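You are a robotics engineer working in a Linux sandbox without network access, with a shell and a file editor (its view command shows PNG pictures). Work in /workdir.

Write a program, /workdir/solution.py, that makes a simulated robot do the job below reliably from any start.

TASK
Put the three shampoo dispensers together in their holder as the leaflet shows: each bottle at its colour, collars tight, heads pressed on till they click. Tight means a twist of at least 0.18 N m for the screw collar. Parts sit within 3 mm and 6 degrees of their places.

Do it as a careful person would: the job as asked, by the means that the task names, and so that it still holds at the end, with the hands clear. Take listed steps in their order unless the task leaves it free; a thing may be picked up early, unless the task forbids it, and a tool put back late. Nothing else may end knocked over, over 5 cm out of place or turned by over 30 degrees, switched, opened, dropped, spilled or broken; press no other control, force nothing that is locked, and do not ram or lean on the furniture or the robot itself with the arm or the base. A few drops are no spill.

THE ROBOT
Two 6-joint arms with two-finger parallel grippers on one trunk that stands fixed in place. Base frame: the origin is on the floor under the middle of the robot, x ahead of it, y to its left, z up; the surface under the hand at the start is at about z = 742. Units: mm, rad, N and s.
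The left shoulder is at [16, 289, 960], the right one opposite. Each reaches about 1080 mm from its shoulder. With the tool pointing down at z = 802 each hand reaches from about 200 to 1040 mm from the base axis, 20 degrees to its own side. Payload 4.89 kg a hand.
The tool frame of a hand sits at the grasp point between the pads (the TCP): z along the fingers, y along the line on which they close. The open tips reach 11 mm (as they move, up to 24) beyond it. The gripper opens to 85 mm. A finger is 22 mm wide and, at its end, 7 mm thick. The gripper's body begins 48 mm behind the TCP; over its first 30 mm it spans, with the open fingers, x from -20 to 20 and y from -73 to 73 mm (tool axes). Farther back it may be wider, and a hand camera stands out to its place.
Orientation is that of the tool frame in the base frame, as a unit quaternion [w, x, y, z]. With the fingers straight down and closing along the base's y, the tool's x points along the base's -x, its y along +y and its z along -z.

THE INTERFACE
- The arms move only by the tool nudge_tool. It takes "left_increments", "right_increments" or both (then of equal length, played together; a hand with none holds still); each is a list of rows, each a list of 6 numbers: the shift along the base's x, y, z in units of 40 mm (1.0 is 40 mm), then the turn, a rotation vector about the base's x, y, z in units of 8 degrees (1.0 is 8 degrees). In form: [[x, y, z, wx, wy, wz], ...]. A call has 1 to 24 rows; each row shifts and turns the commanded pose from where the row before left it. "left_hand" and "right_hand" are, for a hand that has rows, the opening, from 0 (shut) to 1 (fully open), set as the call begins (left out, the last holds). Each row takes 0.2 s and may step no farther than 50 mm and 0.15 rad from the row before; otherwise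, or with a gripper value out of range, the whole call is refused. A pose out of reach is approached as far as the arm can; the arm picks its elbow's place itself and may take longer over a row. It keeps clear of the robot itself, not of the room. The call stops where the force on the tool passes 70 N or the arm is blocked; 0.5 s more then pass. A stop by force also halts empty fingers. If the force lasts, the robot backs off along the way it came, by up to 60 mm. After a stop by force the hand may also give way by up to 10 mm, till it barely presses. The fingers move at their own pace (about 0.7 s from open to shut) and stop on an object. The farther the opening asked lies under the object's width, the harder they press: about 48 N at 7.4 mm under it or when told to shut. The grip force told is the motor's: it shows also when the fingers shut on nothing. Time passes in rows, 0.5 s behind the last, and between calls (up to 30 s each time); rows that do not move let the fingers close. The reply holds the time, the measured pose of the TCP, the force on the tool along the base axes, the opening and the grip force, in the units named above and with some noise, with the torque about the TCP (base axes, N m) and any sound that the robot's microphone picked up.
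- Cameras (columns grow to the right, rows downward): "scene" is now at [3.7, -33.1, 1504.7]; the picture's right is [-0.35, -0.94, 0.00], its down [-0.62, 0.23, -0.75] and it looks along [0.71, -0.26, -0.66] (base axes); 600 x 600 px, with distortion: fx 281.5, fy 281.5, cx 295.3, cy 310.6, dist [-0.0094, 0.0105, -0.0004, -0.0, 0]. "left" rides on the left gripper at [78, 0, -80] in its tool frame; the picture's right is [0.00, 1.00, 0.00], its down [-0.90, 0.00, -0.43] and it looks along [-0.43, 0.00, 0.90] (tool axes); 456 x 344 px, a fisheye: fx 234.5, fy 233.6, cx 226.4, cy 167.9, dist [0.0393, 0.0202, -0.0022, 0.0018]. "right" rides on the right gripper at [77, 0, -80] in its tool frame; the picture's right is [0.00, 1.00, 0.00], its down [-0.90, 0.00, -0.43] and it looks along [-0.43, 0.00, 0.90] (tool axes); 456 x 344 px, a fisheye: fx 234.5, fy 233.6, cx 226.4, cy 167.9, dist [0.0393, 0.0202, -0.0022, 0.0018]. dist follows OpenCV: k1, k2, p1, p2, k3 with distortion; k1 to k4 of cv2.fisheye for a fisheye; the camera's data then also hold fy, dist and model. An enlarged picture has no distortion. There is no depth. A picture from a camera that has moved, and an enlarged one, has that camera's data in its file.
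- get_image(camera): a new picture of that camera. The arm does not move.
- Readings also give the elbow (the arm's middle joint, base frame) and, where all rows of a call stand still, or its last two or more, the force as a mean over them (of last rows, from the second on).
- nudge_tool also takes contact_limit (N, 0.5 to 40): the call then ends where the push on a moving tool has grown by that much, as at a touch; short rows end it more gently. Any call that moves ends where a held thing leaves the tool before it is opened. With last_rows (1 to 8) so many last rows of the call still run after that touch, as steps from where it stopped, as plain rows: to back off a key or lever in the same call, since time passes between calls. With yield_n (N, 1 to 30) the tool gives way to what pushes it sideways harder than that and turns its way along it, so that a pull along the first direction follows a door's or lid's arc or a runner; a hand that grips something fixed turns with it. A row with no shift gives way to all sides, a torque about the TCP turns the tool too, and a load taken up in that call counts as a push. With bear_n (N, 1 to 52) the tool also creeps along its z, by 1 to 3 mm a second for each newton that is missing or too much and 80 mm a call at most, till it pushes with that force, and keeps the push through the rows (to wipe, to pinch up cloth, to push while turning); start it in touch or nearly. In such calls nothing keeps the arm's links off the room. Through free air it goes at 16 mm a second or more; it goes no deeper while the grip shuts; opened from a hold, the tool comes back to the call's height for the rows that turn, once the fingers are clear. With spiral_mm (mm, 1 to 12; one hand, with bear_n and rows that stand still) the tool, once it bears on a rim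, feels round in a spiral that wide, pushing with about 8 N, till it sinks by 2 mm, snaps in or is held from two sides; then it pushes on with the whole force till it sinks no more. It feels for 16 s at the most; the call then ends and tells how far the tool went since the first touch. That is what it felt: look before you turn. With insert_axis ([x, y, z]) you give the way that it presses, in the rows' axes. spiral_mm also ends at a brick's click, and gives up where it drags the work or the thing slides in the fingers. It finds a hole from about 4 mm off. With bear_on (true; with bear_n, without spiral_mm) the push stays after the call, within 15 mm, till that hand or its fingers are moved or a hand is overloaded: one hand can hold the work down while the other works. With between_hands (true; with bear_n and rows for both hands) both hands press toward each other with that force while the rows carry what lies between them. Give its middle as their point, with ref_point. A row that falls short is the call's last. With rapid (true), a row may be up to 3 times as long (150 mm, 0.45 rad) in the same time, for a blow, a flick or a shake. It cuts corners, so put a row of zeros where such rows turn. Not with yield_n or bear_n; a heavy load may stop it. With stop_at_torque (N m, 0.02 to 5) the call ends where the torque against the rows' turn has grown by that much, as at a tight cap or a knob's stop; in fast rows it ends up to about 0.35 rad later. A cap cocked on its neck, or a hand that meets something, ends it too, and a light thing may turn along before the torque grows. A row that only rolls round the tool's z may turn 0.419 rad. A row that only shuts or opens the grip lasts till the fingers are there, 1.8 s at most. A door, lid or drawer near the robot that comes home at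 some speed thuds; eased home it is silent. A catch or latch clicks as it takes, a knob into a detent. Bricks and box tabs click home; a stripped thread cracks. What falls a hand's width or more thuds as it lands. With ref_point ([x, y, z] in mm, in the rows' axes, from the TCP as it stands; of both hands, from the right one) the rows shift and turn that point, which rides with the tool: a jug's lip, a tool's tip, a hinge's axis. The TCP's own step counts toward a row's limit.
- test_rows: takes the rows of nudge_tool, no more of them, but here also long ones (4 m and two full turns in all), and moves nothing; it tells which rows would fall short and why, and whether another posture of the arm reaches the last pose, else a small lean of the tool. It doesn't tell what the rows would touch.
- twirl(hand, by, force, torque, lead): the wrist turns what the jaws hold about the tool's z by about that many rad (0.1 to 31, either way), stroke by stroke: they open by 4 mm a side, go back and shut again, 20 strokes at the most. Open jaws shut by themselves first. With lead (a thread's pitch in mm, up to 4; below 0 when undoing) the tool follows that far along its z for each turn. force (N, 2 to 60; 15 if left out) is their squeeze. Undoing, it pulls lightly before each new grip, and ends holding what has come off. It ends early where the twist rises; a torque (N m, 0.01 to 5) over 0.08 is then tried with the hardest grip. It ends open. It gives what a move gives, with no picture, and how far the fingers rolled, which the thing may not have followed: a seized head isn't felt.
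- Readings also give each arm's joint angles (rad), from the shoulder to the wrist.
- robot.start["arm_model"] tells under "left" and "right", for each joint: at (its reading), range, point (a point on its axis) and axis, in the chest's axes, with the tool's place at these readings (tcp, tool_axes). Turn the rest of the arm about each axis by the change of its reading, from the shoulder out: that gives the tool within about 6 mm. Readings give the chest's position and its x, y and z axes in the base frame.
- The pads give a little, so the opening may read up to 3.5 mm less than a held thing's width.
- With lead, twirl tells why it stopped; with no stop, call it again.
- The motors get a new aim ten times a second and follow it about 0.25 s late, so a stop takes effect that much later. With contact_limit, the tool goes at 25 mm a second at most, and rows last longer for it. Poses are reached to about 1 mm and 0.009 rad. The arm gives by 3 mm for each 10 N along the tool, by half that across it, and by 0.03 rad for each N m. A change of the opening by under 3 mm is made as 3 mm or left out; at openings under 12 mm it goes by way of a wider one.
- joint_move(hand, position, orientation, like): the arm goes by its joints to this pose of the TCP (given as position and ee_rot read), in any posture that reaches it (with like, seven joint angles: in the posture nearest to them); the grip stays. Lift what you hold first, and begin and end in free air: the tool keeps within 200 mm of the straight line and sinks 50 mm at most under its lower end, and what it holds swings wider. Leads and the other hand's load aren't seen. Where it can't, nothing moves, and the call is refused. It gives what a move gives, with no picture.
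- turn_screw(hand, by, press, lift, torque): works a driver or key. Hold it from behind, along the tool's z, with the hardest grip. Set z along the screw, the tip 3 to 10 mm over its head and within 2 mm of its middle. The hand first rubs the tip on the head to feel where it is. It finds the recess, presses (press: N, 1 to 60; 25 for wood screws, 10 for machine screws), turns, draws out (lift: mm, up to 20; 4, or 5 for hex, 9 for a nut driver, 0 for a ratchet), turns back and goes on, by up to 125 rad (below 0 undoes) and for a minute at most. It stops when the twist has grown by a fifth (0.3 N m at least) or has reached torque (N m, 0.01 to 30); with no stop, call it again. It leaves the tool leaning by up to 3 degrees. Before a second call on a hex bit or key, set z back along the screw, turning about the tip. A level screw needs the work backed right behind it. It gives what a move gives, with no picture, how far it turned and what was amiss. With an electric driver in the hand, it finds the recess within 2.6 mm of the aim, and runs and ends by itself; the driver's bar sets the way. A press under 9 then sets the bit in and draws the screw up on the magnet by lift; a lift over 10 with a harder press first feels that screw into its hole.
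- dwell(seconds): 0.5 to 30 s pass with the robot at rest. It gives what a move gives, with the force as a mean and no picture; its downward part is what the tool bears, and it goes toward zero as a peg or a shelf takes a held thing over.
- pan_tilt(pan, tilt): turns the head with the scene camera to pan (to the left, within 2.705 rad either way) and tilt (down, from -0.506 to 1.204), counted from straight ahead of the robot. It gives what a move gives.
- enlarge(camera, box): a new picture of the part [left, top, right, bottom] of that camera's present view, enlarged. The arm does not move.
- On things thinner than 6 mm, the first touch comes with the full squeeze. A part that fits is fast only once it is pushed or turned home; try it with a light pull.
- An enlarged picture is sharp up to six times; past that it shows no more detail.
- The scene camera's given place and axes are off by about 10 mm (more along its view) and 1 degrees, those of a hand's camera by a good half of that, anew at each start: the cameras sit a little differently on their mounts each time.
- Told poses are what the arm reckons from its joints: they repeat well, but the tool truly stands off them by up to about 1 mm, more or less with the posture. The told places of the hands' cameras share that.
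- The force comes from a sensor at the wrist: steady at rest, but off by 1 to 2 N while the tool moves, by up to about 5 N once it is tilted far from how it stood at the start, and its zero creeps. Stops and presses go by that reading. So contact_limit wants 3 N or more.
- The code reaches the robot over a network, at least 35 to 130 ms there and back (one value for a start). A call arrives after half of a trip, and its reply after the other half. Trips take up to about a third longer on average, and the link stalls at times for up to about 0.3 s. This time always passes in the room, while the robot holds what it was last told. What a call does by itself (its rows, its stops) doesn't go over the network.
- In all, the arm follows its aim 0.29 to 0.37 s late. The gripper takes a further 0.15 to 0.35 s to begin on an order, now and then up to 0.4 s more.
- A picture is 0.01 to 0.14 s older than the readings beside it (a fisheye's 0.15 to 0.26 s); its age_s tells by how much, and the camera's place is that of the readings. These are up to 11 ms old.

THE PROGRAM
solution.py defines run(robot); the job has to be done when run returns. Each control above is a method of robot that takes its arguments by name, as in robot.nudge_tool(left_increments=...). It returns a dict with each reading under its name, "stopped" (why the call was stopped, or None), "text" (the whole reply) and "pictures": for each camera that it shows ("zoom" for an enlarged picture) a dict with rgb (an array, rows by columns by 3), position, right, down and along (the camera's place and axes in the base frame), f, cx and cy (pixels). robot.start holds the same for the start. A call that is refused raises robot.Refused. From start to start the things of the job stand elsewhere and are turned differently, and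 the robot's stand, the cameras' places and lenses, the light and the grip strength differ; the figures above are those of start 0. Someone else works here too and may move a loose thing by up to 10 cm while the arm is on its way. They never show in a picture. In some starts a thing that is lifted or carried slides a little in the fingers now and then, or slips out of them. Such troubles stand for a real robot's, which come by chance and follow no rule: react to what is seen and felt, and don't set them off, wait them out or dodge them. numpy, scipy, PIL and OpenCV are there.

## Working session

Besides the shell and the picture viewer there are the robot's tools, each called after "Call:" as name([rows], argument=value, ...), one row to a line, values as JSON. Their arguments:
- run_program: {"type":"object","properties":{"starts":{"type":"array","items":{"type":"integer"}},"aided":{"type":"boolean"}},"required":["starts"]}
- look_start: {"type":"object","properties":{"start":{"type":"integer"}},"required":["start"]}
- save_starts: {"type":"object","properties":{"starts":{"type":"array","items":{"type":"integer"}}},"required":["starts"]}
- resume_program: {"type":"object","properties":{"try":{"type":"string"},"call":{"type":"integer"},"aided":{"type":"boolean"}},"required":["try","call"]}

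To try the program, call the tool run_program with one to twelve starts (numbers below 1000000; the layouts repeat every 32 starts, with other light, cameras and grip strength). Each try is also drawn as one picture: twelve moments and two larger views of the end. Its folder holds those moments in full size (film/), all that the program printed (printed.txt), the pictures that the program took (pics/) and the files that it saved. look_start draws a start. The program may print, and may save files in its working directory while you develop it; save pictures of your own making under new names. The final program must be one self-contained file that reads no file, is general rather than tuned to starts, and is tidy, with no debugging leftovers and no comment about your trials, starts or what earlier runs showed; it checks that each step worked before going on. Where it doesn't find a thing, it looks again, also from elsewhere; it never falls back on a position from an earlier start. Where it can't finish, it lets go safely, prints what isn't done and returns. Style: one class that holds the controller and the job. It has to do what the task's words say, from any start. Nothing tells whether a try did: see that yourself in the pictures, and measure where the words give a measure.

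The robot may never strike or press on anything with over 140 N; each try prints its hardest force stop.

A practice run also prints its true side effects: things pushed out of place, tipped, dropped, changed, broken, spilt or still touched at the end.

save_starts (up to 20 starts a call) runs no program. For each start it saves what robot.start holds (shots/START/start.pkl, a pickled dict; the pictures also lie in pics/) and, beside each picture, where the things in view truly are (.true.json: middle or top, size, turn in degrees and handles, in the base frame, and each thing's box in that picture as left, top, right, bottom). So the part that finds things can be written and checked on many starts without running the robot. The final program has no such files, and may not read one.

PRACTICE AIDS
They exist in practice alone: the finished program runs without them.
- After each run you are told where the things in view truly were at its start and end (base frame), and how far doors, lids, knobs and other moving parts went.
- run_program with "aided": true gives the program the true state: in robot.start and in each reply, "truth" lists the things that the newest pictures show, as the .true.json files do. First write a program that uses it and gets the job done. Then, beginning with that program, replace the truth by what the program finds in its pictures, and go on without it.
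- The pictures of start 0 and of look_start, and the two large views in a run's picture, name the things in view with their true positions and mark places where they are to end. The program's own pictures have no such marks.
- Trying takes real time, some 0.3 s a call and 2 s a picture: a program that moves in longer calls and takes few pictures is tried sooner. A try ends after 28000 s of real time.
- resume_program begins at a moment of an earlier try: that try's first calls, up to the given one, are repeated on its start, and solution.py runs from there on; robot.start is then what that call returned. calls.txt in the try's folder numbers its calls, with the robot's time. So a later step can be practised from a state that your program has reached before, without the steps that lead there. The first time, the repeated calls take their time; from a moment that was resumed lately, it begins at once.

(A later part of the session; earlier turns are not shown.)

```bash
cd /workdir; cat src/f_job.py; cat dev.py
```

```text
    def lose(self, part, fallen=False):
        part.last_seen, part.pose, part.stack, part.fast = self.middle(part), None, None, False
        part.fallen |= fallen

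    def hunt(self, part):
        """Looks for a lost part, first where it was last seen and then farther off."""
        places = [tray.pose[:3, 3] for tray in self.trays]
        if part.last_seen is not None:
            places = [part.last_seen, *part.last_seen + grid(200, 200)]
        for centre in places:
            if self.seek([part], centre, 130):
                return
            part.fallen = True
        raise RuntimeError(f"a {part.shape.name} is not to be seen")

    def confirm(self, hand, part, spread):
        """Takes a close look at a part and corrects its pose; a part that is not there counts as lost."""
        view = self.look(hand, self.middle(part), part.shape.radius + 12)
        if self.fit([part], [view], spread, tries=4) < self.MATCH:
            self.lose(part)
            raise RuntimeError(f"a {part.shape.name} is not where it was")

    def review(self, hand, colour):
        """Looks at the holder and one dispenser in it, and corrects their poses."""
        stack, whole, before = self.stacked(colour), [self.holder, *self.stacked()], self.holder.pose
        view = self.look(hand, placed(before, (POCKETS[colour], 0, 130 if stack else 40))[0], 90 if stack else 130)
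        score = self.fit(whole, [view], (3, 3, 0.5, 0, 0, 1.5), tries=3)
        if score < self.MATCH:
            self.find_holder()
            raise RuntimeError("the holder was not where it had been")
        if stack and self.fit(stack, [view], (1, 1, 0.1, 0, 0, 2), blur=0.8) < self.MATCH:
            raise RuntimeError(f"the {colour} dispenser does not look as it should")
        return view

    def find_holder(self):
        """Searches for the holder round its last place, and takes along what stands in it."""
        before, inside = self.holder.pose, [(part, part.pose) for part in self.stacked()]
        moved = self.new(HOLDER)
        if self.seek([moved], before[:3, 3], 120, looks=3):
            self.holder.pose = self.level(moved.pose)
        for part, old in inside:
            part.pose = self.holder.pose @ inv(before) @ old

    # ---------------------------------------------------------------- choosing how to take a part

    def seat(self, shape, colour):
        """Where a part of this shape is to be set into a dispenser, with a spout to the holder's front."""
        below = [self.holder.pose @ pose((POCKETS[colour], 0, 0))] + [part.pose for part in self.stacked(colour)]
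        base = below[0 if shape is BOTTLE else 1 if shape is PUMP else 2]
        return self.level(self.holder.pose, placed(base, (0, 0, shape.seat))[0]) @ spun(-90)

    def grasps(self, shape):
        """Tool poses that grip a shape, in its own frame, by kind and heading; each kind's width; their costs."""
        tools, widths, costs = [], [], []
        for (rank, (low, high, width, headings)), lean in product(enumerate(shape.bands), np.r_[LEANS, LEANS + 180, -90, 90]):
            sin, cos = np.sin(np.radians(lean)), np.cos(np.radians(lean))
            tips = (11 * sin, 0, low + 11 * abs(sin) if cos > 0 else high - 11 * abs(sin))
            tools.append([spun(a) @ pose(tips) @ attitude(0, lean) @ raised(-self.tip(width)) for a in HEADINGS])
            widths.append(width)
            costs.append(np.where(np.isin(HEADINGS, headings or HEADINGS), rank + 2 * abs(sin), np.inf))
        return np.array(tools), np.array(widths), np.array(costs)

    def off_ground(self, tools, width):
        """Tool poses raised as far as the finger tips need to clear the ground."""
        tools = tools.reshape(-1, 4, 4).copy()
        lowest = placed(tools, block((-11, 11), [0], [self.tip(width)]))[..., 2].min(1)
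        tools[:, 2, 3] += np.clip(self.ground(tools[0, :3, 3])[2] + 2.5 - lowest, 0, 7)
        return tools

    def lift(self, shape, at):
        """How far straight over a pose a part is free: more for a pump in a bottle, less for a part on top of one."""
        in_holder = self.distance(np.r_[at[:2, 3], self.table][None], [self.holder])[0] < -30 and at[2, 2] > 0.9
        return shape.depth + self.HOVER if in_holder else self.LIFT

    def holds(self, part, at):
        """What it costs to take or to leave a part at a pose, by hand, kind of grasp and heading."""
        (grasps, widths, costs), lift = self.grasps(part.shape), 0 if part.stack and part.shape is COLLAR else self.lift(part.shape, at)
        table = np.full((len(HANDS), *costs.shape), np.inf)
        for (k, hand), width in product(enumerate(HANDS), set(widths)):
            fit = np.isfinite(costs) & (widths == width)[:, None] & (abs((at @ grasps)[..., 2, 1]) < 0.27)
            if fit.any():
                tools = self.off_ground(at @ grasps[fit], width)
                table[k, fit] = (costs[fit] + 6 * abs(tools[:, 2, 1]) + self.strain(hand, raised(lift) @ tools, width, [part])
                                 + sum(self.strain(hand, tools @ raised(-back), width + 14, [part])
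                                       for back in (0, self.STAND_OFF / 2, self.STAND_OFF)) / 2)
        return table + self.chance.random(table.shape) * self.setbacks / 2

    def link(self, shape, source, target):
        """The cheapest way of one hand from one (pose, holds) of a shape to another, or to one that looks the same."""
        period = shape.rests[0][1]
        turns = range(0, len(HEADINGS), period // 15 or 1)
        ends = np.array([target[0] @ spun(HEADINGS[k]) for k in turns])
        costs = np.stack([source[1] + np.roll(target[1], -k, axis=2) for k in turns], -1)
        costs += norm(turn_between(source[0], ends), axis=1) / (30 if period == 90 else 400)
        *hold, turn = np.unravel_index(costs.argmin(), costs.shape)
        return Record(cost=costs.min(), hold=tuple(hold), end=ends[turn])

    def stand_in(self, source, target):
        """A pump in a bottle that can go on to the target and make room for the one at the source, and its way."""
        for pump in [part for part in self.stacked() if part.shape is PUMP and self.stacked(part.stack)[-1] is part]:
            stop = pump.pose, self.holds(pump, pump.pose)
            way = self.link(PUMP, stop, target)
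            if np.isfinite(way.cost + self.link(PUMP, source, stop).cost):
                return pump, way
        return None

    def stopover(self, part, source, target):
        """A way to a free spot between the trays, from where the other hand or another grasp can take a part on."""
        shape, best, least = part.shape, None, np.inf
        spots = placed(self.leaflet.pose, block(range(-360, 361, 40), range(-400, -159, 40), [20]))
        room = shape.radius + 15 if part.fallen else 50
        spots = spots[np.minimum(*(self.distance(spots - (0, 0, z), self.known([part])) for z in (0, 10))) > room]
        ways = sum(norm(spots - end[0][:3, 3], axis=1) ** 2 for end in (source, target)) ** 0.5
        spots = spots[np.argsort(ways + self.chance.random(len(spots)) * 100 * (1 + self.setbacks))[:5 if part.fallen else 10]]
        for spot, (rest, period) in product(spots, self.rests(shape)[shape is PUMP:2 if part.fallen or shape is PUMP else 1]):
            for yaw in range(0, period or 1, 45):
                at = pose(self.ground(spot), (0, 0, yaw)) @ rest
                stop = at, self.holds(part, at)
                way = self.link(shape, source, stop)
                cost = way.cost + min(self.link(shape, stop, target).cost, 60 - 20 * at[2, 2])
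                if cost < least:
                    best, least = way, cost
        if best is None:
            raise RuntimeError(f"no hand can take a {shape.name} from where it is")
        return best

    # ---------------------------------------------------------------- the steps of the job

    def check_hold(self):
        if self.held and self.opening(self.held.hand) < self.held.width - 5:
            part, self.held = self.held.part, None
            self.lose(part, fallen=True)
            raise RuntimeError(f"a {part.shape.name} slipped out of the fingers")

    def install(self, shape):
        """Takes the next part of a shape to its dispenser, or part of the way there."""
        loose = [self.held.part] if self.held else [part for part in self.parts if part.shape is shape and not part.stack]
        for part in loose:
            if part.pose is None:
                self.hunt(part)
        sources = [(part.pose, self.held.holds if self.held else self.holds(part, part.pose)) for part in loose]
        seats = {colour: self.seat(shape, colour) for colour in HUES if all(p.shape is not shape for p in self.stacked(colour))}
        targets = {colour: (at, self.holds(loose[0], at)) for colour, at in seats.items()}
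        ways = {(k, colour): self.link(shape, sources[k], targets[colour]) for k, colour in product(range(len(loose)), seats)
                if shape is not BOTTLE or loose[k].colour == colour}
        pairings = [list(enumerate(order)) for order in permutations(seats, len(loose)) if set(enumerate(order)) <= set(ways)]
        pairs = min(pairings, key=lambda pairs: sum(min(ways[pair].cost, 30) for pair in pairs))
        k, colour = max(pairs, key=lambda pair: (np.isfinite(ways[pair].cost), targets[pair[1]][1].min()))
        part, way = loose[k], ways[k, colour]
        if np.isinf(way.cost) and shape is PUMP and not self.held:
            part, way = self.stand_in(sources[k], targets[colour]) or (part, way)
        if np.isinf(way.cost):
            way, colour = self.stopover(part, sources[k], targets[colour]), None
        if not self.held:
            self.pick(part, way.hold)
        self.put(way.end, colour)

    def pick(self, part, hold):
        """Grips a part in the given way (hand, kind of grasp, heading) and lifts it."""
        grasps, widths, costs = self.grasps(part.shape)
        hand, grasp, width = list(HANDS)[hold[0]], grasps[hold[1:]], widths[hold[1]]
        self.travel(hand, part.pose @ grasp @ raised(-self.STAND_OFF), width + 14)
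        tilt = 4 if part.fallen else 0.2
        self.confirm(hand, part, (3, 3, 2 if part.fallen else 0.5, tilt, tilt, 5))
        goal = self.off_ground(part.pose @ grasp, width)[0]
        self.way_out = width + 14
        self.line(hand, goal @ raised(-50))
        self.settle(hand, goal, contact_limit=8)
        self.grip(hand, width - 8)
        if not width - 4.5 < self.opening(hand) < width + 2:
            raise RuntimeError(f"the fingers did not close properly on a {part.shape.name}")
        grip, part.stack, part.fast = inv(self.tool(hand)) @ part.pose, None, False
        holds = np.full((len(HANDS), *costs.shape), np.inf)
        holds[hold] = 0
        self.held = Record(hand=hand, part=part, width=width, holds=holds, clear=part.pose[2, 3] + self.lift(part.shape, part.pose),
                           grip=pose((0, -placed(grip, (0, 0, grasp[2, 3]))[0, 1], 0)) @ grip)
        self.withdraw()

    def outlook(self, over, colour):
        """A tool pose near the given one from which a dispenser or its pocket shows past the part in the hand."""
        hand, below = self.held.hand, self.stacked(colour)[-2:] or [self.holder]
        shifts = placed(self.level(over, (0, 0, 0)), block((0, -25, -50, -75, 50), (0, -70, 70), (0, 25, 100)))
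        tools = np.array([pose(shift) @ over for shift in shifts])
        costs = self.strain(hand, tools, self.held.width, laden=True) + norm(shifts, axis=1) / 80
        for k in np.flatnonzero(np.isfinite(costs)):
            eye = (tools[k] @ self.mount[hand])[:3, 3]
            screens = [self.new(self.held.part.shape, at=tools[k] @ self.held.grip), *self.fingers(tools[k], self.held.width)]
            costs[k] += 5 * np.mean([np.mean(~self.in_sight(self.outline(thing, eye)[0], eye, screens)) for thing in below])
        return tools[costs.argmin()]

    def look_in_hand(self):
        """Corrects how the part sits in the fingers, if it has slid."""
        hand, part = self.held.hand, self.held.part
        view, axes = self.look(hand, self.middle(part), part.shape.radius + 15), self.level(self.tool(hand))
        steady, kept = self.fit([part], [view], (0.3, 0.3, 0.3, 0.1, 0.1, 2), axes=axes, blur=0.7), part.pose
        slid = self.fit([part], [view], (3, 0.5, 4, 0.7, 5, 4), tries=10, axes=axes)
        if max(steady, slid) < 0.4:
            raise RuntimeError(f"the {part.shape.name} cannot be made out in the fingers")
        part.pose = part.pose if slid > steady + 0.04 else kept
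        self.held.grip = inv(self.tool(hand)) @ part.pose

    def put(self, end, colour):
        """Sets the part in the hand down at a pose: into the dispenser of a colour, or without one on the ground."""
        hand, part, shape = self.held.hand, self.held.part, self.held.part.shape
        height = self.HOVER + (shape.depth if colour else 15)
        over = raised(height) @ end @ inv(self.held.grip)
        self.travel(hand, self.outlook(over, colour) if colour else over)
        self.look_in_hand()
        if colour:
            turned = inv(self.seat(shape, colour)) @ end
            self.review(hand, colour)
            end = self.seat(shape, colour) @ turned
        goal, clicks = end @ inv(self.held.grip), self.clicks
        self.travel(hand, raised(height) @ goal)
        self.way_out, self.held.clear = self.held.width + 12, end[2, 3] + height
        self.settle(hand, raised(height - 9) @ goal, contact_limit=6)
        stiff = shape is HEAD and colour
        self.shift(hand, (0, 0, end[2, 3] - 1 - part.pose[2, 3]), step=2 if stiff else 10, contact_limit=15 if stiff else 6)
        short = part.pose[2, 3] - end[2, 3]
        if short > (11 if stiff else 4):
            raise RuntimeError(f"a {shape.name} met something {short:.0f} mm over its place")
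        self.held = None
        self.withdraw()
        part.pose, part.fallen = raised(max(short, 0)) @ end, end[2, 2] < 0.9
        self.confirm(hand, part, (1.5, 1.5, 3, 2, 2, 4))
        if colour:
            self.accept(part, colour, raised(np.clip(part.pose[2, 3] - end[2, 3], 0, 11 if stiff else 0)) @ end)
            part.fast = shape is BOTTLE or shape is PUMP or shape is HEAD and self.clicks > clicks

    def accept(self, part, colour, seat):
        """Counts a part as set into a dispenser if it was seen at its seat."""
        if norm(placed(part.pose - seat, part.shape.middle)) > 3.5 or part.pose[2, 2] < np.cos(np.radians(5)):
            raise RuntimeError(f"the {colour} {part.shape.name} does not sit right")
        part.pose, part.stack = self.level(part.pose, seat[:3, 3]), colour

    def twisting(self, collar):
        """The hand and grasp for the longest free stroke on a collar, and how far it may turn back and forward from there."""
        (grasps, widths, _), table, runs = self.grasps(COLLAR), self.holds(collar, collar.pose), []
        for k, kind in np.argwhere(np.isfinite(table).any(2)):
            entry = table[k, kind].argmin()
            costs = np.roll(self.strain(list(HANDS)[k], collar.pose @ grasps[kind], widths[kind] + 12, [collar]), -entry)
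            back, forward = (HEADINGS[np.r_[side > costs.min() + 1.2, True].argmax()] for side in (costs[1:], costs[:0:-1]))
            runs.append((min(back + forward, 360) / (3 + table[k, kind, entry]), k, kind, entry, back, forward))
        _, k, kind, entry, back, forward = max(runs, default=(0,) * 6)
        if back + forward < 30:
            raise RuntimeError(f"no hand can turn the {collar.stack} collar")
        return list(HANDS)[k], grasps[kind, entry], widths[kind], back, forward

    def wind(self, hand, collar, angle, step=7.5, **options):
        """Turns a hand clockwise about a collar's axis, following the thread."""
        start = pose(-collar.pose[:3, 3]) @ self.tool(hand)
        angles = np.linspace(0, -angle, int(abs(angle) / step) + 2)
        return self.play(hand, [pose((0, 0, self.THREAD_PITCH * a / 360), (0, 0, a)) @ start for a in angles], **options)

    def collar_gap(self, hand, collar):
        """How far a collar is seen to stand over its place when screwed home."""
        view, bottle = self.review(hand, collar.stack), self.stacked(collar.stack)[0]
        self.fit([bottle], [view], (1, 1, 0.1, 0, 0, 2), blur=0.8)
        collar.pose = self.level(collar.pose, np.r_[bottle.pose[:2, 3], collar.pose[2, 3]])
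        if self.fit([collar], [view], (0.02, 0.02, 2, 0, 0, 0), tries=4) < self.MATCH:
            self.lose(collar)
            raise RuntimeError("a collar is not on its bottle any more")
        return collar.pose[2, 3] - bottle.pose[2, 3] - self.COLLAR_HOME

    def pull_tight(self, hand, collar, width):
        """Turns a collar on in small steps with a firm grip; tells whether the twist rose to that of a tight one."""
        self.grip(hand, width + 4)
        rest = self.grip(hand, width - 8)[hand + "_ft_torque"][2]
        for count in range(12):
            twist = self.wind(hand, collar, 2)[hand + "_ft_torque"][2] - rest
            if twist > self.TIGHT or count > 2 and twist < 0.12:
                break
        return twist > self.TIGHT

    def tighten(self, collar):
        """Runs a collar down its thread, stroke by stroke, in a grip so light that it slips at the end; then pulls it tight."""
        hand, grasp, width, back, forward = self.twisting(collar)
        self.travel(hand, collar.pose @ grasp @ raised(-self.STAND_OFF), width + 12)
        gap = self.collar_gap(hand, collar)
        self.way_out, entry = width + 12, pose(-collar.pose[:3, 3]) @ collar.pose @ grasp
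        self.settle(hand, collar.pose @ grasp, contact_limit=8)
        self.wind(hand, collar, -back, step=18, rapid=True)
        for _ in range(1900 // (back + forward) + 2):
            self.settle(hand, pose(collar.pose[:3, 3], (0, 0, back)) @ entry)
            start, stroke = self.tool(hand), back + forward
            last = gap < 0.7 + self.THREAD_PITCH * stroke / 360
            if last:
                stroke = min(stroke - 12, 40 + 360 * max(gap, 0) / self.THREAD_PITCH)
            self.grip(hand, width - 3)
            if gap > 8:
                self.shift(hand, (0, 0, -1))
            if self.wind(hand, collar, stroke, stop_at_torque=0.35)["stopped"] or last:
                collar.fast = self.pull_tight(hand, collar, width)
            self.grip(hand, width + 12)
            turned = (10 - turn_between(start, self.tool(hand))[2]) % 360 - 10
            collar.pose = raised(-min(self.THREAD_PITCH * turned / 360, gap)) @ collar.pose
            self.wind(hand, collar, back * collar.fast - turned, step=18, rapid=True, still=2)
            gap = self.collar_gap(hand, collar)
            if collar.fast:
                break
        self.withdraw()
        collar.fast &= gap < 1.5
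        if not collar.fast:
            raise RuntimeError(f"the {collar.stack} collar is not home and tight")

    def press(self, head):
        """Presses a head down with the shut finger tips till it clicks."""
        leans = np.repeat(LEANS, len(HEADINGS))
        touches = np.array([raised(22) @ attitude(heading, lean) @ pose((-9 * np.sign(lean), 0, -self.tip(0)))
                            for lean, heading in product(LEANS, HEADINGS)])
        costs = np.array([sum(self.strain(hand, head.pose @ touches @ raised(-back), 0, [head]) for back in (0, self.STAND_OFF))
                          + abs(leans) / 12 + 0.3 * (hand != self.active)
                          + norm(turn_between(self.tool(hand), head.pose @ touches), axis=1) / 200 for hand in HANDS])
        k, best = np.unravel_index((costs + self.chance.random(costs.shape) * self.setbacks / 2).argmin(), costs.shape)
        hand, clicks = list(HANDS)[k], self.clicks
        self.travel(hand, head.pose @ touches[best] @ raised(-self.STAND_OFF), 0)
        self.review(hand, head.stack)
        self.way_out = 0.01
        self.settle(hand, raised(6) @ head.pose @ touches[best], contact_limit=8)
        start, rest = self.tool(hand), self.reading[hand + "_contact_force"][2]
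        # The arm gives twice as much along the tool as across it; moving this way makes the push upright.
        way = -unit((0, 0, 1) + start[2, 2] * start[:3, 2])
        pushed = 0
        while self.clicks == clicks and pushed < 32 and self.reading[hand + "_contact_force"][2] - rest < self.PRESS_LIMIT:
            pushed += 2
            if self.shift(hand, 2 * way)["stopped"]:
                break
        self.shift(hand, -pushed * way, step=6)
        self.withdraw()
        if self.clicks == clicks:
            raise RuntimeError(f"the {head.stack} head did not click")
        head.pose, head.fast = self.level(head.pose, self.seat(HEAD, head.stack)[:3, 3]), True

    def next_step(self):
        """Does the first thing that is still to do, in the leaflet's order; False when there is none."""
        if self.held:
            self.install(self.held.part.shape)
            return True
        for shape in (BOTTLE, PUMP, COLLAR, HEAD):
            parts = [part for part in self.parts if part.shape is shape and not part.fast]
            for part in parts:
                if part.stack:
                    (self.tighten if shape is COLLAR else self.press)(part)
                    return True
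            if parts:
                self.install(shape)
                return True
        return False

    def persist(self, step, *arguments):
        """Does a step, trying it anew, and each time a little differently, when it fails."""
        for self.setbacks in range(8):
            try:
                return step(*arguments)
            except RuntimeError as trouble:
                print(f"Trying again: {trouble}.")
        return step(*arguments)

    def run(self):
        try:
            self.raise_hands()
            self.survey()
            for _ in range(50):
                if not self.persist(self.next_step):
                    break
        except RuntimeError as trouble:
            print(f"Giving up: {trouble}.")
        self.park()


def run(robot):
    Assembler(robot).run()


# ======== development hooks (not part of the program) ========
import time, pickle, traceback, builtins
np.set_printoptions(precision=1, suppress=True, linewidth=220)
cv2.setNumThreads(1)
def true_thing(t):
    n = t['name']
    sh = {'bottle holder': HOLDER, 'dip pump': PUMP, 'screw collar': COLLAR, 'pump head': HEAD, 'bottle tray': TRAY, 'pump tray': TRAY, 'dispenser leaflet': LEAFLET}.get(n, BOTTLE if n.endswith('pump bottle') else None)
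    return sh
class Dev(Assembler):
    def __init__(s, robot):
        super().__init__(robot); s.f = open('log.txt', 'w'); s.n = 0; s.depth = 0; s.t0 = time.time(); s.truth = {}; s.pk = open('views.pkl', 'wb'); s.quiet = 0
    def log(s, *a):
        builtins.print(f'{s.n:4d} {s.reading["time_s"]:5.0f} ' + ' ' * s.depth, *a, file=s.f, flush=True)
    def call(s, control, **k):
        s.n += 1
        r = super().call(control, **k)
        if r.get('truth'): s.truth = r['truth']
        if control == 'nudge_tool':
            h = 'left' if 'left_increments' in k else 'right'; rows = np.array(k[h + '_increments'])
            extra = [l for l in r['text'].split('\n') if not l.startswith(('left_', 'right_', 'chest', 'head pan', 'time_s')) and 'joints allow' not in l]
            o = ' '.join(f'{a.replace(h, "")}={b * (85 if "hand" in a else 1):.3g}' for a, b in k.items() if 'incr' not in a)
            s.log('~', h[0], len(rows), rows.sum(0) * np.repeat((40, 8), 3), o, 'p', np.array(r[h + '_position']), 'F', np.array(r.get(h + '_mean force', r[h + '_contact_force'])), 'T', list(map(float, r[h + '_ft_torque'])), 'w', r[h + '_gripper_width'], 'g', r[h + '_grasp_force'], ('!! ' + ' | '.join(extra).split('; the commanded')[0]) if extra else '')
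        return r
    def state(s):
        return dict(things=[(t.shape.name if hasattr(t.shape, 'name') else [k for k in ('RIM', 'SOCKET', 'WALL') if globals()[k] is t.shape][0], t.colour, t.pose, t.stack, t.fallen) for t in [s.holder, s.leaflet, *s.trays, *s.parts, *s.fixtures]], err=dict(s.mount_error), home=s.home, active=s.active, held=s.held and (s.held.hand, [p is s.held.part for p in s.parts].index(True), s.held.grip), table=s.table, reading={k: v for k, v in s.reading.items() if k not in ('pictures', 'truth', 'text')})
    def make_view(s, camera, picture, aim):
        v = super().make_view(camera, picture, aim); v.n = s.n
        pickle.dump(dict(n=s.n, hand=camera, pic={k: x for k, x in picture.items() if k != 'rgb'}, aim=aim, truth=s.truth, **s.state()), s.pk); s.pk.flush()
        return v
    def err(s, t):
        if t.pose is None: return 'none'
        m = s.middle(t) + (t.pose[:3, 0] * 10.5 if t.shape is HEAD else 0)
        T = [x for x in s.truth if true_thing(x) is t.shape]
        txt = f'{s.middle(t)} yaw {np.degrees(np.arctan2(t.pose[1, 0], t.pose[0, 0])):.1f} tilt {np.degrees(np.arccos(min(1, t.pose[2, 2]))):.1f}'
        if T:
            x = min(T, key=lambda x: norm(m - x['centre'])); txt += f' ERR {m - x["centre"]} true yaw {x["yaw"]} tilt {x["tilt"]}'
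        return txt
    def fit(s, things, views, *a, **k):
        m = s.middle(things[0]); P = things[0].pose; r = super().fit(things, views, *a, **k)
        if s.quiet: s.scores.append(f'{r:.2f}'[1:])
        else: s.log('fit', things[0].shape.name, len(things), [v.n for v in views], f'{r:.2f} share {s.seen_edges(things[:1], views[-1])[3]:.2f} moved', s.middle(things[0]) - m, turn_between(P, things[0].pose), s.err(things[0]))
        return r
    def detect(s, thing, views, *a, **k):
        s.quiet = 1; s.scores = []; r = super().detect(thing, views, *a, **k); s.quiet = 0
        s.log('detect', thing.shape.name, [v.n for v in views], *sorted(s.scores)[::-1][:4], s.err(thing)); return r
def traced(name):
    f = getattr(Assembler, name)
    def g(s, *a, **k):
        s.log('>', name, *[x if isinstance(x, str) else x.shape.name for x in a if isinstance(x, str) or hasattr(getattr(x, 'shape', 0), 'name')], f'[{time.time() - s.t0:.0f}s cpu {time.process_time():.0f}]'); s.depth += 1
        try: return f(s, *a, **k)
        except RuntimeError as e:
            if not hasattr(e, 'told'): s.log('!! TROUBLE', e); e.told = 1; pickle.dump(s.state(), open(f'state{s.n}.pkl', 'wb'))
            raise
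        finally:
            s.depth -= 1
            if name == 'calibrate': M = s.mount_error[a[0]]; s.log('mount', M[:3, 3], turn_between(np.eye(4), M) * 10, s.err(s.holder))
    setattr(Dev, name, g)
for _n in 'survey calibrate seek stopover find_holder install pick put tighten press recover hunt inspect'.split():
    if hasattr(Assembler, _n): traced(_n)
def run(robot):
    d = Dev(robot)
    try: d.run()
    except Exception: d.log('!! CRASH', traceback.format_exc()); builtins.print('CRASH')
    finally: d.log('END', f'[{time.time() - d.t0:.0f}s cpu {time.process_time():.0f}]')
```

```bash
cd /workdir; for s in 5 9 15 26; do echo == $s; grep -n "> press\|TROUBLE\|END" runs/018_start$s/log.txt | cut -c1-120 | head -30; done
```

```text
== 5
158: 109   208    !! TROUBLE the holder was not where it had been
166: 112   214    !! TROUBLE the blue dispenser does not look as it should
182: 122   235    !! TROUBLE the holder was not where it had been
671: 471   865  > press head [1166s cpu 87]
695: 493   892   !! TROUBLE the pink head did not click
696: 493   892  > press head [1214s cpu 88]
720: 515   917   !! TROUBLE the pink head did not click
721: 515   917  > press head [1261s cpu 89]
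745: 537   943   !! TROUBLE the pink head did not click
746: 537   943  > press head [1309s cpu 91]
770: 559   969   !! TROUBLE the pink head did not click
771: 559   969  > press head [1359s cpu 92]
795: 581   994   !! TROUBLE the pink head did not click
796: 581   994  > press head [1407s cpu 93]
840: 618  1046  > press head [1494s cpu 97]
881: 652  1094  > press head [1580s cpu 100]
902: 671  1120  END [1625s cpu 101]
== 9
568: 403   735  > press head [1025s cpu 71]
611: 439   787  > press head [1116s cpu 75]
636: 462   814   !! TROUBLE the pink head did not click
637: 462   814  > press head [1166s cpu 76]
661: 484   839   !! TROUBLE the pink head did not click
662: 484   839  > press head [1211s cpu 78]
686: 506   864   !! TROUBLE the pink head did not click
687: 506   864  > press head [1257s cpu 79]
711: 528   890   !! TROUBLE the pink head did not click
712: 528   890  > press head [1308s cpu 80]
756: 565   941  > press head [1398s cpu 84]
778: 585   967  END [1445s cpu 85]
== 15
647: 459   828  > press head [1152s cpu 82]
687: 492   875  > press head [1230s cpu 85]
731: 529   926  > press head [1324s cpu 89]
755: 551   952   !! TROUBLE the pink head did not click
756: 551   952  > press head [1375s cpu 90]
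780: 573   977   !! TROUBLE the pink head did not click
781: 573   977  > press head [1426s cpu 91]
805: 595  1003   !! TROUBLE the pink head did not click
806: 595  1003  > press head [1474s cpu 93]
830: 617  1029   !! TROUBLE the pink head did not click
831: 617  1029  > press head [1521s cpu 94]
855: 639  1055   !! TROUBLE the pink head did not click
856: 639  1055  > press head [1571s cpu 95]
880: 661  1080   !! TROUBLE the pink head did not click
881: 661  1080  > press head [1618s cpu 96]
905: 683  1106   !! TROUBLE the pink head did not click
906: 683  1106  > press head [1666s cpu 97]
930: 705  1132   !! TROUBLE the pink head did not click
931: 705  1132  > press head [1713s cpu 99]
955: 727  1157   !! TROUBLE the pink head did not click
957: 728  1162  END [1763s cpu 100]
== 26
156: 108   198    !! TROUBLE a pump is not where it was
916: 647  1046  > press head [1498s cpu 123]
940: 669  1071   !! TROUBLE the blue head did not click
941: 669  1071  > press head [1543s cpu 124]
965: 691  1096   !! TROUBLE the blue head did not click
966: 691  1096  > press head [1590s cpu 125]
990: 713  1120   !! TROUBLE the blue head did not click
991: 713  1120  > press head [1634s cpu 127]
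1015: 735  1145   !! TROUBLE the blue head did not click
1016: 735  1145  > press head [1679s cpu 128]
1040: 757  1169   !! TROUBLE the blue head did not click
1041: 757  1169  > press head [1724s cpu 129]
1065: 779  1193   !! TROUBLE the blue head did not click
1066: 779  1193  > press head [1765s cpu 130]
1090: 801  1218   !! TROUBLE the blue head did not click
1091: 801  1218  > press head [1809s cpu 131]
1115: 823  1242   !! TROUBLE the blue head did not click
1116: 823  1242  > press head [1857s cpu 133]
1140: 845  1266   !! TROUBLE the blue head did not click
1142: 846  1270  END [1900s cpu 134]
```

```bash
cd /workdir; W=190 ./lg 18 5 460 494; echo; W=190 ./lg 18 5 581 604
```

```text
 460 847 ~ l 4 [20.4 -5.9 -45.6 0.2 0.1 -0] contact_limit=8 p [766.7 -267.1 770.1] F [-0.2 0.7 1.5] T [-0.09, 0.07, -0.03] w 39.2 g 0.1 
 461 849 ~ l 1 [0 0 0 0 0 0] _hand=17 p [766.7 -267.1 770.2] F [-0 1 1.4] T [-0.11, 0.09, -0.05] w 24.8 g 42.6 
 462 851 ~ l 7 [0 0 72 0 0 0] p [766.5 -267.4 842.4] F [0.2 0.9 1.1] T [-0.08, 0.12, -0.07] w 24.8 g 43.4 
 462 851 > put pink [1139s cpu 85]
 463 854 ~ l 12 [142.7 360.3 128.3 -0.9 0.4 -29.3] p [910 92.6 970.2] F [-1 0.2 1.3] T [0.1, 0.0, 0.04] w 24.8 g 42.8 
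 464 854 fit head 1 [464] 0.79 share 0.65 moved [-0.2 0.3 -0.4] [0 0 0.3] [913.7 88.7 950.4] yaw 148.3 tilt 0.1 ERR [0.8 -0.7 -0.6] true yaw -122.0 tilt 0
 464 854 fit head 1 [464] 0.79 share 0.65 moved [-0.2 0.1 0.1] [0 0.4 -0.1] [913.5 88.9 950.5] yaw 148.2 tilt 0.3 ERR [0.6 -0.6 -0.5] true yaw -122.0 tilt 0
 465 854 fit holder 10 [465] 0.80 share 0.39 moved [-0.3 0.2 0.3] [0 -0 0.1] [868.9 18.8 755.5] yaw -121.9 tilt 0.0 ERR [-0.1 -0.2 -0.5] true yaw -122.0 tilt 0
 465 854 fit bottle 3 [465] 0.77 share 0.35 moved [0 -0.1 0] [-0 0 0.1] [912.7 89 807.3] yaw -34.1 tilt 0.0 ERR [0.7 -0 -0.7] true yaw -124.0 tilt 0
 466 857 ~ l 3 [-1 0.3 -23.9 0 0.1 -0.2] p [908.8 92.8 947.1] F [-0.3 0.2 1.5] T [0.05, 0.04, 0.02] w 24.8 g 43.2 
 467 858 ~ l 2 [0.2 0.1 -9.8 0 0.1 -0.2] contact_limit=6 p [908.8 93 936.7] F [-0.7 0.2 1.3] T [0.04, 0.0, 0.05] w 24.8 g 42.7 
 468 861 ~ l 10 [0 0 -18.3 0 0 0] contact_limit=15 p [909.3 92.9 925.1] F [-0.2 -0.1 11.9] T [0.04, -0.06, 0.05] w 24.8 g 42.5 
 469 863 ~ l 1 [0 0 0 0 0 0] _hand=37 p [909.3 93.1 925.2] F [-0.4 0.2 1.7] T [0.06, -0.01, 0.04] w 36.9 g 0.0 
 470 865 ~ l 7 [-17.1 18.7 54.4 0 0 0] p [891.6 112.1 973.5] F [-0.6 0.2 1] T [0.05, -0.04, 0.03] w 36.9 g 0.1 
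 471 865 fit head 1 [471] 0.83 share 1.00 moved [0.5 -0.4 0.7] [-0.2 -0 -0.5] [913.1 88.7 906] yaw 147.6 tilt 0.2 ERR [0.2 -0.7 -0] true yaw -122.0 tilt 0
 471 865 > press head [1166s cpu 87]
 472 867 ~ l 5 [13.6 -18.4 28 8.4 9.7 15] _hand=0 p [905.3 93.8 1001.5] F [-0.2 0.6 0.4] T [-0.09, 0.02, -0.04] w 0.0 g 35.9 
 473 867 fit holder 11 [473] 0.79 share 0.38 moved [0.3 -0 0.2] [-0 -0 -0] [869.2 18.8 755.7] yaw -122.0 tilt 0.0 ERR [0.2 -0.2 -0.3] true yaw -122.0 tilt 0
 473 867 fit bottle 4 [473] 0.73 share 0.34 moved [-0 -0 0] [-0 0 -0.2] [913 88.9 807.5] yaw -34.3 tilt 0.0 ERR [1 -0.1 -0.5] true yaw -124.0 tilt 0
 474 872 ~ l 4 [10.8 -6.8 -52.5 0 -0.2 -0.1] contact_limit=8 p [916.3 86.6 949] F [-0.4 0 0.7] T [0.01, 0.0, 0.0] w 0.0 g 34.9 
 475 872 ~ l 1 [0.2 -0.1 -2 0 0 0] p [916.2 86.7 947.3] F [0 0.1 0.8] T [-0.01, 0.04, 0.0] w 0.0 g 35.3 
 476 873 ~ l 1 [0.2 -0.1 -2 0 0 0] p [917.3 86.4 945] F [-0.3 -0.1 0.9] T [0.03, 0.01, 0.02] w 0.0 g 35.5 
 477 874 ~ l 1 [0.2 -0.1 -2 0 0 0] p [917.4 86.7 943] F [0 0.3 0.9] T [-0.01, 0.05, 0.01] w 0.0 g 35.3 
 478 875 ~ l 1 [0.2 -0.1 -2 0 0 0] p [917.3 86.3 942.7] F [-0.2 0.6 4] T [0.06, 0.0, 0.03] w 0.0 g 33.7 
 479 876 ~ l 1 [0.2 -0.1 -2 0 0 0] p [917.3 86.6 942.6] F [-0.3 0.5 6.7] T [0.03, 0.02, 0.01] w 0.0 g 34.2 
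 480 877 ~ l 1 [0.2 -0.1 -2 0 0 0] p [917.3 86.3 942.5] F [-0.2 0.8 9.8] T [0.08, 0.08, 0.02] w 0.0 g 34.0 
 481 878 ~ l 1 [0.2 -0.1 -2 0 0 0] p [917.8 86 942.5] F [-0.8 0.3 12.5] T [0.07, 0.07, 0.02] w 0.0 g 34.1 
 482 879 ~ l 1 [0.2 -0.1 -2 0 0 0] p [917.9 85.9 942.3] F [-0.6 0.5 13.9] T [0.01, 0.09, 0.01] w 0.0 g 33.6 
 483 880 ~ l 1 [0.2 -0.1 -2 0 0 0] p [918.5 85.8 942] F [-0.3 -0.2 16.7] T [0.04, 0.05, 0.01] w 0.0 g 33.8 
 484 881 ~ l 1 [0.2 -0.1 -2 0 0 0] p [918.9 85.4 941.7] F [-0.6 -0.2 20.1] T [0.08, 0.08, 0.01] w 0.0 g 33.9 
 485 882 ~ l 1 [0.2 -0.1 -2 0 0 0] p [919 85.3 941.7] F [-1 0.1 23.5] T [0.07, 0.12, 0.01] w 0.0 g 34.3 
 486 883 ~ l 1 [0.2 -0.1 -2 0 0 0] p [919 85.2 941.7] F [-1.6 0.6 25.3] T [0.11, 0.18, 0.02] w 0.0 g 34.1 
 487 884 ~ l 1 [0.2 -0.1 -2 0 0 0] p [919.1 85.2 941.7] F [-2 0.4 27.7] T [0.12, 0.18, 0.03] w 0.0 g 34.0 
 488 885 ~ l 1 [0.2 -0.1 -2 0 0 0] p [919.1 85.1 941.6] F [-2.4 0.9 31.5] T [0.14, 0.23, 0.03] w 0.0 g 33.9 
 489 886 ~ l 1 [0.2 -0.1 -2 0 0 0] p [919 85.1 941.6] F [-2.3 1 33.7] T [0.15, 0.24, 0.02] w 0.0 g 33.5 
 490 886 ~ l 1 [0.2 -0.1 -2 0 0 0] p [919 85 941.5] F [-3 0.6 37.3] T [0.14, 0.25, 0.03] w 0.0 g 33.9 
 491 888 ~ l 6 [-2.7 1.8 31.8 0 0 0] p [916.5 86.4 948.6] F [-0.5 0.2 0] T [-0.01, -0.04, -0.01] w 0.0 g 35.8 
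 492 889 ~ l 1 [0 0 0 0 0 0] _hand=0.01 p [916.5 86.5 948.8] F [-0.3 0.4 -0.1] T [-0.08, -0.01, -0.03] w 0.0 g 35.8 
 493 892 ~ l 7 [-10.6 6.7 58.7 0 0 0] p [905.8 92.8 1007] F [-0.3 0.3 0.6] T [0.0, 0.0, -0.02] w 0.0 g 35.3 
 493 892 !! TROUBLE the pink head did not click
 493 892 > press head [1214s cpu 88]
 494 893 ~ l 3 [-0.2 0.9 -5.3 -0 0.1 -0.1] _hand=0 p [905.9 94 1001.8] F [-0 0.3 0.8] T [-0.04, 0.05, -0.01] w 0.0 g 35.5 

 581 994 ~ l 6 [-10.8 6.1 58.7 0 0 0] p [905.7 93 1007.8] F [-0.6 0.2 0.6] T [-0.04, -0.01, 0.0] w 0.0 g 35.0 
 581 994 !! TROUBLE the pink head did not click
 581 994 > press head [1407s cpu 93]
 582 996 ~ l 4 [1.5 1.7 -6 -0.3 0.1 -15] _hand=0 p [907.4 94.9 1001.6] F [-0.9 -0.1 0.9] T [-0.02, -0.12, 0.02] w 0.0 g 35.3 
 583 996 fit holder 11 [583] 0.75 share 0.39 moved [-0.1 0.2 0.2] [-0 -0 0.1] [869 19 756] yaw -122.0 tilt 0.0 ERR [0 -0 0] true yaw -122.0 tilt 0
 583 996 fit bottle 4 [583] 0.66 share 0.33 moved [0.1 0.1 -0] [-0 0 0.4] [913.3 88.8 807.8] yaw -31.7 tilt 0.0 ERR [0.3 -0.2 -0.2] true yaw -122.0 tilt 0
 584 1000 ~ l 4 [8.5 -8.7 -52.3 0.3 0.1 0.1] contact_limit=8 p [915.2 86.5 950.1] F [-0.3 0.5 0.8] T [-0.04, -0.01, -0.01] w 0.0 g 35.9 
 585 1001 ~ l 1 [0.1 -0.1 -2 0 0 0] p [916.3 86.3 947.9] F [-1 0.2 1.3] T [0.01, -0.05, 0.02] w 0.0 g 35.5 
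 586 1002 ~ l 1 [0.1 -0.1 -2 0 0 0] p [916.1 85.3 945.9] F [-0.2 0.2 0.9] T [0.02, 0.04, 0.01] w 0.0 g 35.6 
 587 1003 ~ l 1 [0.1 -0.1 -2 0 0 0] p [916.1 85.1 943.8] F [-0.5 0.1 1.5] T [0.06, 0.0, 0.0] w 0.0 g 35.8 
 588 1004 ~ l 1 [0.1 -0.1 -2 0 0 0] p [916.1 85.5 941.6] F [-0.4 0.5 1.1] T [-0.03, 0.01, 0.01] w 0.0 g 34.9 
 589 1005 ~ l 1 [0.1 -0.1 -2 0 0 0] p [916.1 85.5 941.3] F [-0.7 0.2 3.6] T [0.02, -0.02, 0.03] w 0.0 g 35.6 
 590 1006 ~ l 1 [0.1 -0.1 -2 0 0 0] p [916 85.5 941.2] F [-0.9 0.6 7.1] T [-0.04, -0.01, 0.03] w 0.0 g 34.2 
 591 1007 ~ l 1 [0.1 -0.1 -2 0 0 0] p [915.9 85.5 941.1] F [-0.8 0.2 9.1] T [0.01, 0.01, 0.03] w 0.0 g 34.3 
 592 1008 ~ l 1 [0.1 -0.1 -2 0 0 0] p [916.3 85.4 941.1] F [-1.7 0.4 13.8] T [0.06, 0.01, 0.04] w 0.0 g 33.8 
 593 1008 ~ l 1 [0.1 -0.1 -2 0 0 0] p [915.9 85.3 941.3] F [-1.2 0.5 15.7] T [0.02, 0.03, 0.04] w 0.0 g 34.3 
 594 1010 ~ l 1 [0.1 -0.1 -2 0 0 0] p [916.3 85.2 941.3] F [-3.2 0.9 18.7] T [0.0, 0.08, 0.04] w 0.0 g 33.5 
 595 1010 ~ l 1 [0.1 -0.1 -2 0 0 0] p [916 85.3 941.2] F [-2.2 0.9 21.6] T [0.02, 0.05, 0.04] w 0.0 g 33.7 
 596 1011 ~ l 1 [0.1 -0.1 -2 0 0 0] p [916.3 85.2 941.2] F [-3.9 0.9 25] T [0.07, 0.15, 0.05] w 0.0 g 34.5 
 597 1012 ~ l 1 [0.1 -0.1 -2 0 0 0] p [916.4 85.2 941.2] F [-4.4 1 27.5] T [0.08, 0.2, 0.03] w 0.0 g 33.6 
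 598 1013 ~ l 1 [0.1 -0.1 -2 0 0 0] p [916.6 84.9 941] F [-4.6 3 31.2] T [0.17, 0.2, 0.02] w 0.0 g 34.1 
 599 1014 ~ l 1 [0.1 -0.1 -2 0 0 0] p [916.6 85 940.9] F [-5.4 1.6 33.8] T [0.14, 0.27, 0.03] w 0.0 g 33.8 
 600 1015 ~ l 1 [0.1 -0.1 -2 0 0 0] p [916.5 85.6 935.9] F [-4.9 2.7 29.7] T [0.24, 0.33, 0.01] w 0.0 g 33.8 !! heard: snap
 601 1017 ~ l 6 [-2.4 2.2 31.8 0 0 0] p [914.9 87.2 949.7] F [-0.1 0.2 0.6] T [0.01, 0.03, 0.0] w 0.0 g 35.9 
 602 1018 ~ l 1 [0 0 0 0 0 0] _hand=0.01 p [915 87.1 949.4] F [-0.3 0.1 0.5] T [0.01, 0.02, 0.0] w 0.0 g 35.5 
 603 1020 ~ l 7 [-8.9 8.5 58.7 0 0 0] p [905.4 95.9 1007.8] F [-0.6 -0 0.7] T [0.09, -0.04, 0.0] w 0.0 g 35.3 
 603 1020 > install [1455s cpu 94]
 603 1020 > pick head [1455s cpu 95]
 604 1024 ~ l 13 [-145.1 -285.2 -179.9 -0.1 -0.2 26.5] _hand=39 p [760.7 -189.3 827.6] F [-0.1 0.1 1] T [-0.02, 0.04, 0.0] w 38.8 g 0.2 
```

```bash
cd /workdir; W=150 ./lg 18 15 526 551 | cut -c1-150; echo; W=150 ./lg 18 26 644 669
```

```text
 526 922 ~ l 10 [0 0 -19.5 0 0 0] contact_limit=15 p [870.8 -146.6 931.8] F [-1.7 -1 7.8] T [0.15, -0.28, 0.17] w 24.8 g 35.4 
 527 924 ~ l 1 [0 0 0 0 0 0] _hand=37 p [870.7 -146.5 931.9] F [-1.4 -1.9 -1.6] T [0.14, -0.26, 0.17] w 36.7 g 0.1 
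 528 926 ~ l 7 [-32.9 10.9 49 0 0 0] p [838 -135.9 973.1] F [-0.4 -1 -2.9] T [0.06, -0.19, 0.08] w 36.7 g 0.0 
 529 926 fit head 1 [529] 0.80 share 1.00 moved [0.1 -0.2 0.1] [-0.5 -0.4 0.2] [877 -148.2 913.7] yaw -1.9 tilt 0.6 ERR [-0.5 0.5 0.7] true yaw 88.0 t
 529 926 > press head [1324s cpu 89]
 530 927 ~ l 3 [-0.3 -0.2 25.9 0.5 -0.3 0.7] _hand=0 p [836.9 -136.1 999.1] F [-0.5 -1 -2] T [0.04, -0.14, 0.06] w 0.0 g 36.9 
 531 927 fit holder 13 [531] 0.74 share 0.31 moved [0.4 -0.5 0.1] [0 0 0.1] [880.3 -66.2 763] yaw 88.0 tilt 0.0 ERR [1.3 -0.2 -0] true yaw 88.0 tilt 0
 531 927 fit bottle 4 [531] 0.74 share 0.44 moved [-0 0.1 0] [0 -0 0.2] [877.9 -148.4 814.4] yaw 86.0 tilt 0.0 ERR [0.9 -0.4 -0.6] true yaw 86.0 tilt 
 532 932 ~ l 4 [34.2 -10.4 -43.2 -0.1 -0.3 0.5] contact_limit=8 p [871.4 -146.2 956] F [-1.7 -1.7 -1.9] T [0.12, -0.29, 0.16] w 0.0 g 37.6 
 533 933 ~ l 1 [0.5 -0.2 -1.9 0 0 0] p [872 -146.5 953.7] F [-0.5 -1.6 -1.5] T [0.13, -0.12, 0.11] w 0.0 g 37.3 
 534 934 ~ l 1 [0.5 -0.2 -1.9 0 0 0] p [873.3 -146.5 952.1] F [-1.1 -1 -1.8] T [0.03, -0.22, 0.09] w 0.0 g 36.8 
 535 935 ~ l 1 [0.5 -0.2 -1.9 0 0 0] p [873 -146.6 950] F [0.2 -1.1 -2.2] T [0.04, -0.1, 0.08] w 0.0 g 36.7 
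 536 936 ~ l 1 [0.5 -0.2 -1.9 0 0 0] p [873.6 -146.6 949.6] F [-0.3 -1.3 0.4] T [0.07, -0.09, 0.09] w 0.0 g 37.2 
 537 936 ~ l 1 [0.5 -0.2 -1.9 0 0 0] p [874.1 -146.8 949.5] F [-1.1 -1.1 3.7] T [0.07, -0.1, 0.1] w 0.0 g 36.1 
 538 937 ~ l 1 [0.5 -0.2 -1.9 0 0 0] p [874.4 -147.1 949.5] F [-1.2 -1.1 5.9] T [0.07, -0.1, 0.1] w 0.0 g 35.8 
 539 938 ~ l 1 [0.5 -0.2 -1.9 0 0 0] p [874.9 -148.2 948.9] F [-1.1 -0.3 6.9] T [0.07, -0.19, 0.08] w 0.0 g 36.2 
 540 939 ~ l 1 [0.5 -0.2 -1.9 0 0 0] p [874.9 -148.2 948.7] F [-0.2 -0.9 8.8] T [0.07, -0.23, 0.07] w 0.0 g 35.7 
 541 940 ~ l 1 [0.5 -0.2 -1.9 0 0 0] p [876.1 -148 948.3] F [-0.3 -0.1 11.5] T [0.01, -0.13, 0.04] w 0.0 g 36.2 
 542 941 ~ l 1 [0.5 -0.2 -1.9 0 0 0] p [876.2 -148 948.1] F [0 -0.1 13.1] T [-0.01, -0.17, 0.03] w 0.0 g 36.0 
 543 942 ~ l 1 [0.5 -0.2 -1.9 0 0 0] p [876.7 -147.9 948.1] F [-1.6 0.8 15.2] T [0.0, -0.15, 0.02] w 0.0 g 35.8 
 544 943 ~ l 1 [0.5 -0.2 -1.9 0 0 0] p [877.1 -148 948.1] F [-2.1 0.8 18.1] T [-0.02, -0.14, 0.05] w 0.0 g 35.5 
 545 944 ~ l 1 [0.5 -0.2 -1.9 0 0 0] p [877.5 -148.4 948] F [-2.5 2.6 21] T [0.0, -0.2, 0.07] w 0.0 g 36.0 
 546 945 ~ l 1 [0.5 -0.2 -1.9 0 0 0] p [877.8 -148.2 948] F [-2.9 2 23.8] T [-0.02, -0.17, 0.08] w 0.0 g 35.7 
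 547 946 ~ l 1 [0.5 -0.2 -1.9 0 0 0] p [878.2 -148.6 948.1] F [-3 2.8 26.9] T [0.03, -0.2, 0.11] w 0.0 g 36.0 
 548 947 ~ l 1 [0.5 -0.2 -1.9 0 0 0] p [878.4 -148.8 948.1] F [-3.1 3.3 28.1] T [0.02, -0.2, 0.09] w 0.0 g 36.2 
 549 949 ~ l 6 [-8.3 2.4 30.8 0 0 0] p [871.3 -146.6 956] F [-0.5 -0.9 -2.6] T [0.0, -0.22, 0.05] w 0.0 g 36.6 
 550 950 ~ l 1 [0 0 0 0 0 0] _hand=0.01 p [871.4 -146.6 956.2] F [-0.6 -0.8 -2.8] T [-0.03, -0.24, 0.04] w 0.0 g 36.6 
 551 952 ~ l 6 [-33.2 9.7 49.1 0 0 0] p [837.9 -137.4 1005.7] F [-0.7 -0.7 -2.3] T [0.06, -0.17, 0.06] w 0.0 g 37.1 
 551 952 !! TROUBLE the pink head did not click
 551 952 > press head [1375s cpu 90]

 644 1043 ~ r 10 [0 0 -19.4 0 0 0] contact_limit=15 p [944.4 16.4 928.8] F [-1 -1 8.9] T [-0.04, -0.18, 0.02] w 24.8 g 46.2 
 645 1044 ~ r 1 [0 0 0 0 0 0] _hand=37 p [944.4 16.3 928.9] F [-0.6 -0.8 -0.3] T [0.01, -0.15, 0.04] w 36.8 g 0.2 
 646 1046 ~ r 7 [-34.1 6.5 49 0 0 0] p [910.2 21.8 970.3] F [-0.5 -1 -1.1] T [0.04, -0.17, 0.07] w 36.8 g 0.0 
 647 1046 fit head 1 [647] 0.85 share 1.00 moved [-0 0.2 0.1] [0 -0.7 -0.2] [951.6 14.6 910] yaw 153.4 tilt 0.7 ERR [0.2 -0.7 -0.1] true yaw -116.0 ti
 647 1046 > press head [1498s cpu 123]
 648 1048 ~ r 4 [0.5 -9.9 25 -0.3 -0.2 14.8] _hand=0 p [911.1 11.7 996] F [-1 -0.8 -1.3] T [0.1, -0.25, 0.08] w 0.0 g 37.8 
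 649 1048 fit holder 11 [649] 0.80 share 0.37 moved [-0.3 0 -0.1] [-0 0 -0] [952 14.4 759.6] yaw -116.5 tilt 0.0 ERR [-0 -0.6 -0.4] true yaw -116.0 ti
 649 1048 fit bottle 4 [649] 0.77 share 0.44 moved [-0.1 0.1 0] [-0 0 0.1] [952.2 14.5 811.7] yaw 61.2 tilt 0.0 ERR [0.2 -0.5 -0.3] true yaw -119.0 ti
 650 1052 ~ r 4 [33.5 2.4 -43.9 0.1 -0.1 -0.1] contact_limit=8 p [944.7 15.1 952.2] F [-0.9 -1 -0.9] T [0.08, -0.22, 0.07] w 0.0 g 38.5 
 651 1053 ~ r 1 [0.5 0 -1.9 0 0 0] p [944.7 15.2 950.2] F [-1 -0.9 -0.6] T [0.08, -0.21, 0.06] w 0.0 g 36.8 
 652 1054 ~ r 1 [0.5 0 -1.9 0 0 0] p [945.8 15.1 948.1] F [-1 -0.8 -0.3] T [0.07, -0.16, 0.06] w 0.0 g 38.1 
 653 1055 ~ r 1 [0.5 0 -1.9 0 0 0] p [945.7 15.2 947.3] F [-1.2 -0.8 1.9] T [0.08, -0.21, 0.05] w 0.0 g 37.2 
 654 1056 ~ r 1 [0.5 0 -1.9 0 0 0] p [946.2 15.3 947.3] F [-1.8 -1 4.2] T [0.09, -0.22, 0.08] w 0.0 g 36.7 
 655 1057 ~ r 1 [0.5 0 -1.9 0 0 0] p [946.5 15.3 947.2] F [-2.4 -0.9 6.7] T [0.06, -0.26, 0.05] w 0.0 g 36.6 
 656 1058 ~ r 1 [0.5 0 -1.9 0 0 0] p [946.9 15.4 947] F [-2.4 -0.6 7.8] T [0.05, -0.28, 0.05] w 0.0 g 37.1 
 657 1058 ~ r 1 [0.5 0 -1.9 0 0 0] p [947.5 15.5 946.8] F [-1.6 -0.7 10.3] T [0.04, -0.29, 0.04] w 0.0 g 36.6 
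 658 1059 ~ r 1 [0.5 0 -1.9 0 0 0] p [947.9 15.1 946.6] F [-1.9 -0.2 13.2] T [0.06, -0.28, 0.05] w 0.0 g 36.5 
 659 1060 ~ r 1 [0.5 0 -1.9 0 0 0] p [948.4 15.4 946.4] F [-2.1 -0.8 14.5] T [0.05, -0.29, 0.05] w 0.0 g 37.1 
 660 1061 ~ r 1 [0.5 0 -1.9 0 0 0] p [948.7 15.6 946.4] F [-4 -1.6 18.2] T [0.04, -0.32, 0.06] w 0.0 g 37.0 
 661 1062 ~ r 1 [0.5 0 -1.9 0 0 0] p [948.6 15.3 946.3] F [-3.8 -0.5 20.3] T [0.08, -0.32, 0.07] w 0.0 g 36.7 
 662 1063 ~ r 1 [0.5 0 -1.9 0 0 0] p [949 15.4 946.1] F [-5.6 -1.5 23.1] T [0.01, -0.28, 0.08] w 0.0 g 36.5 
 663 1064 ~ r 1 [0.5 0 -1.9 0 0 0] p [949.2 15.2 946.1] F [-6 -0.9 25.3] T [0.03, -0.27, 0.08] w 0.0 g 37.2 
 664 1064 ~ r 1 [0.5 0 -1.9 0 0 0] p [949.8 15.7 946.1] F [-6.5 -1.8 28.1] T [0.0, -0.27, 0.1] w 0.0 g 37.2 
 665 1065 ~ r 1 [0.5 0 -1.9 0 0 0] p [949.8 15.5 946] F [-6.9 -1.4 30.6] T [0.01, -0.3, 0.09] w 0.0 g 36.6 
 666 1066 ~ r 1 [0.5 0 -1.9 0 0 0] p [950.3 15.8 946.2] F [-7.5 -1.8 33.5] T [0.04, -0.31, 0.14] w 0.0 g 37.1 
 667 1068 ~ r 6 [-8.6 -0.5 30.8 0 0 0] p [944.6 14.3 951.8] F [-0.9 -0.9 -1.3] T [0.08, -0.25, 0.05] w 0.0 g 37.9 
 668 1069 ~ r 1 [0 0 0 0 0 0] _hand=0.01 p [944.6 14.2 951.9] F [-0.9 -1 -1.4] T [0.11, -0.24, 0.05] w 0.0 g 38.1 
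 669 1071 ~ r 7 [-34.3 -2.1 49.2 0 0 0] p [909 12.3 1001] F [-0.6 -0.9 -1.6] T [0.07, -0.25, 0.06] w 0.0 g 37.9 
 669 1071 !! TROUBLE the blue head did not click
 669 1071 > press head [1543s cpu 124]
```

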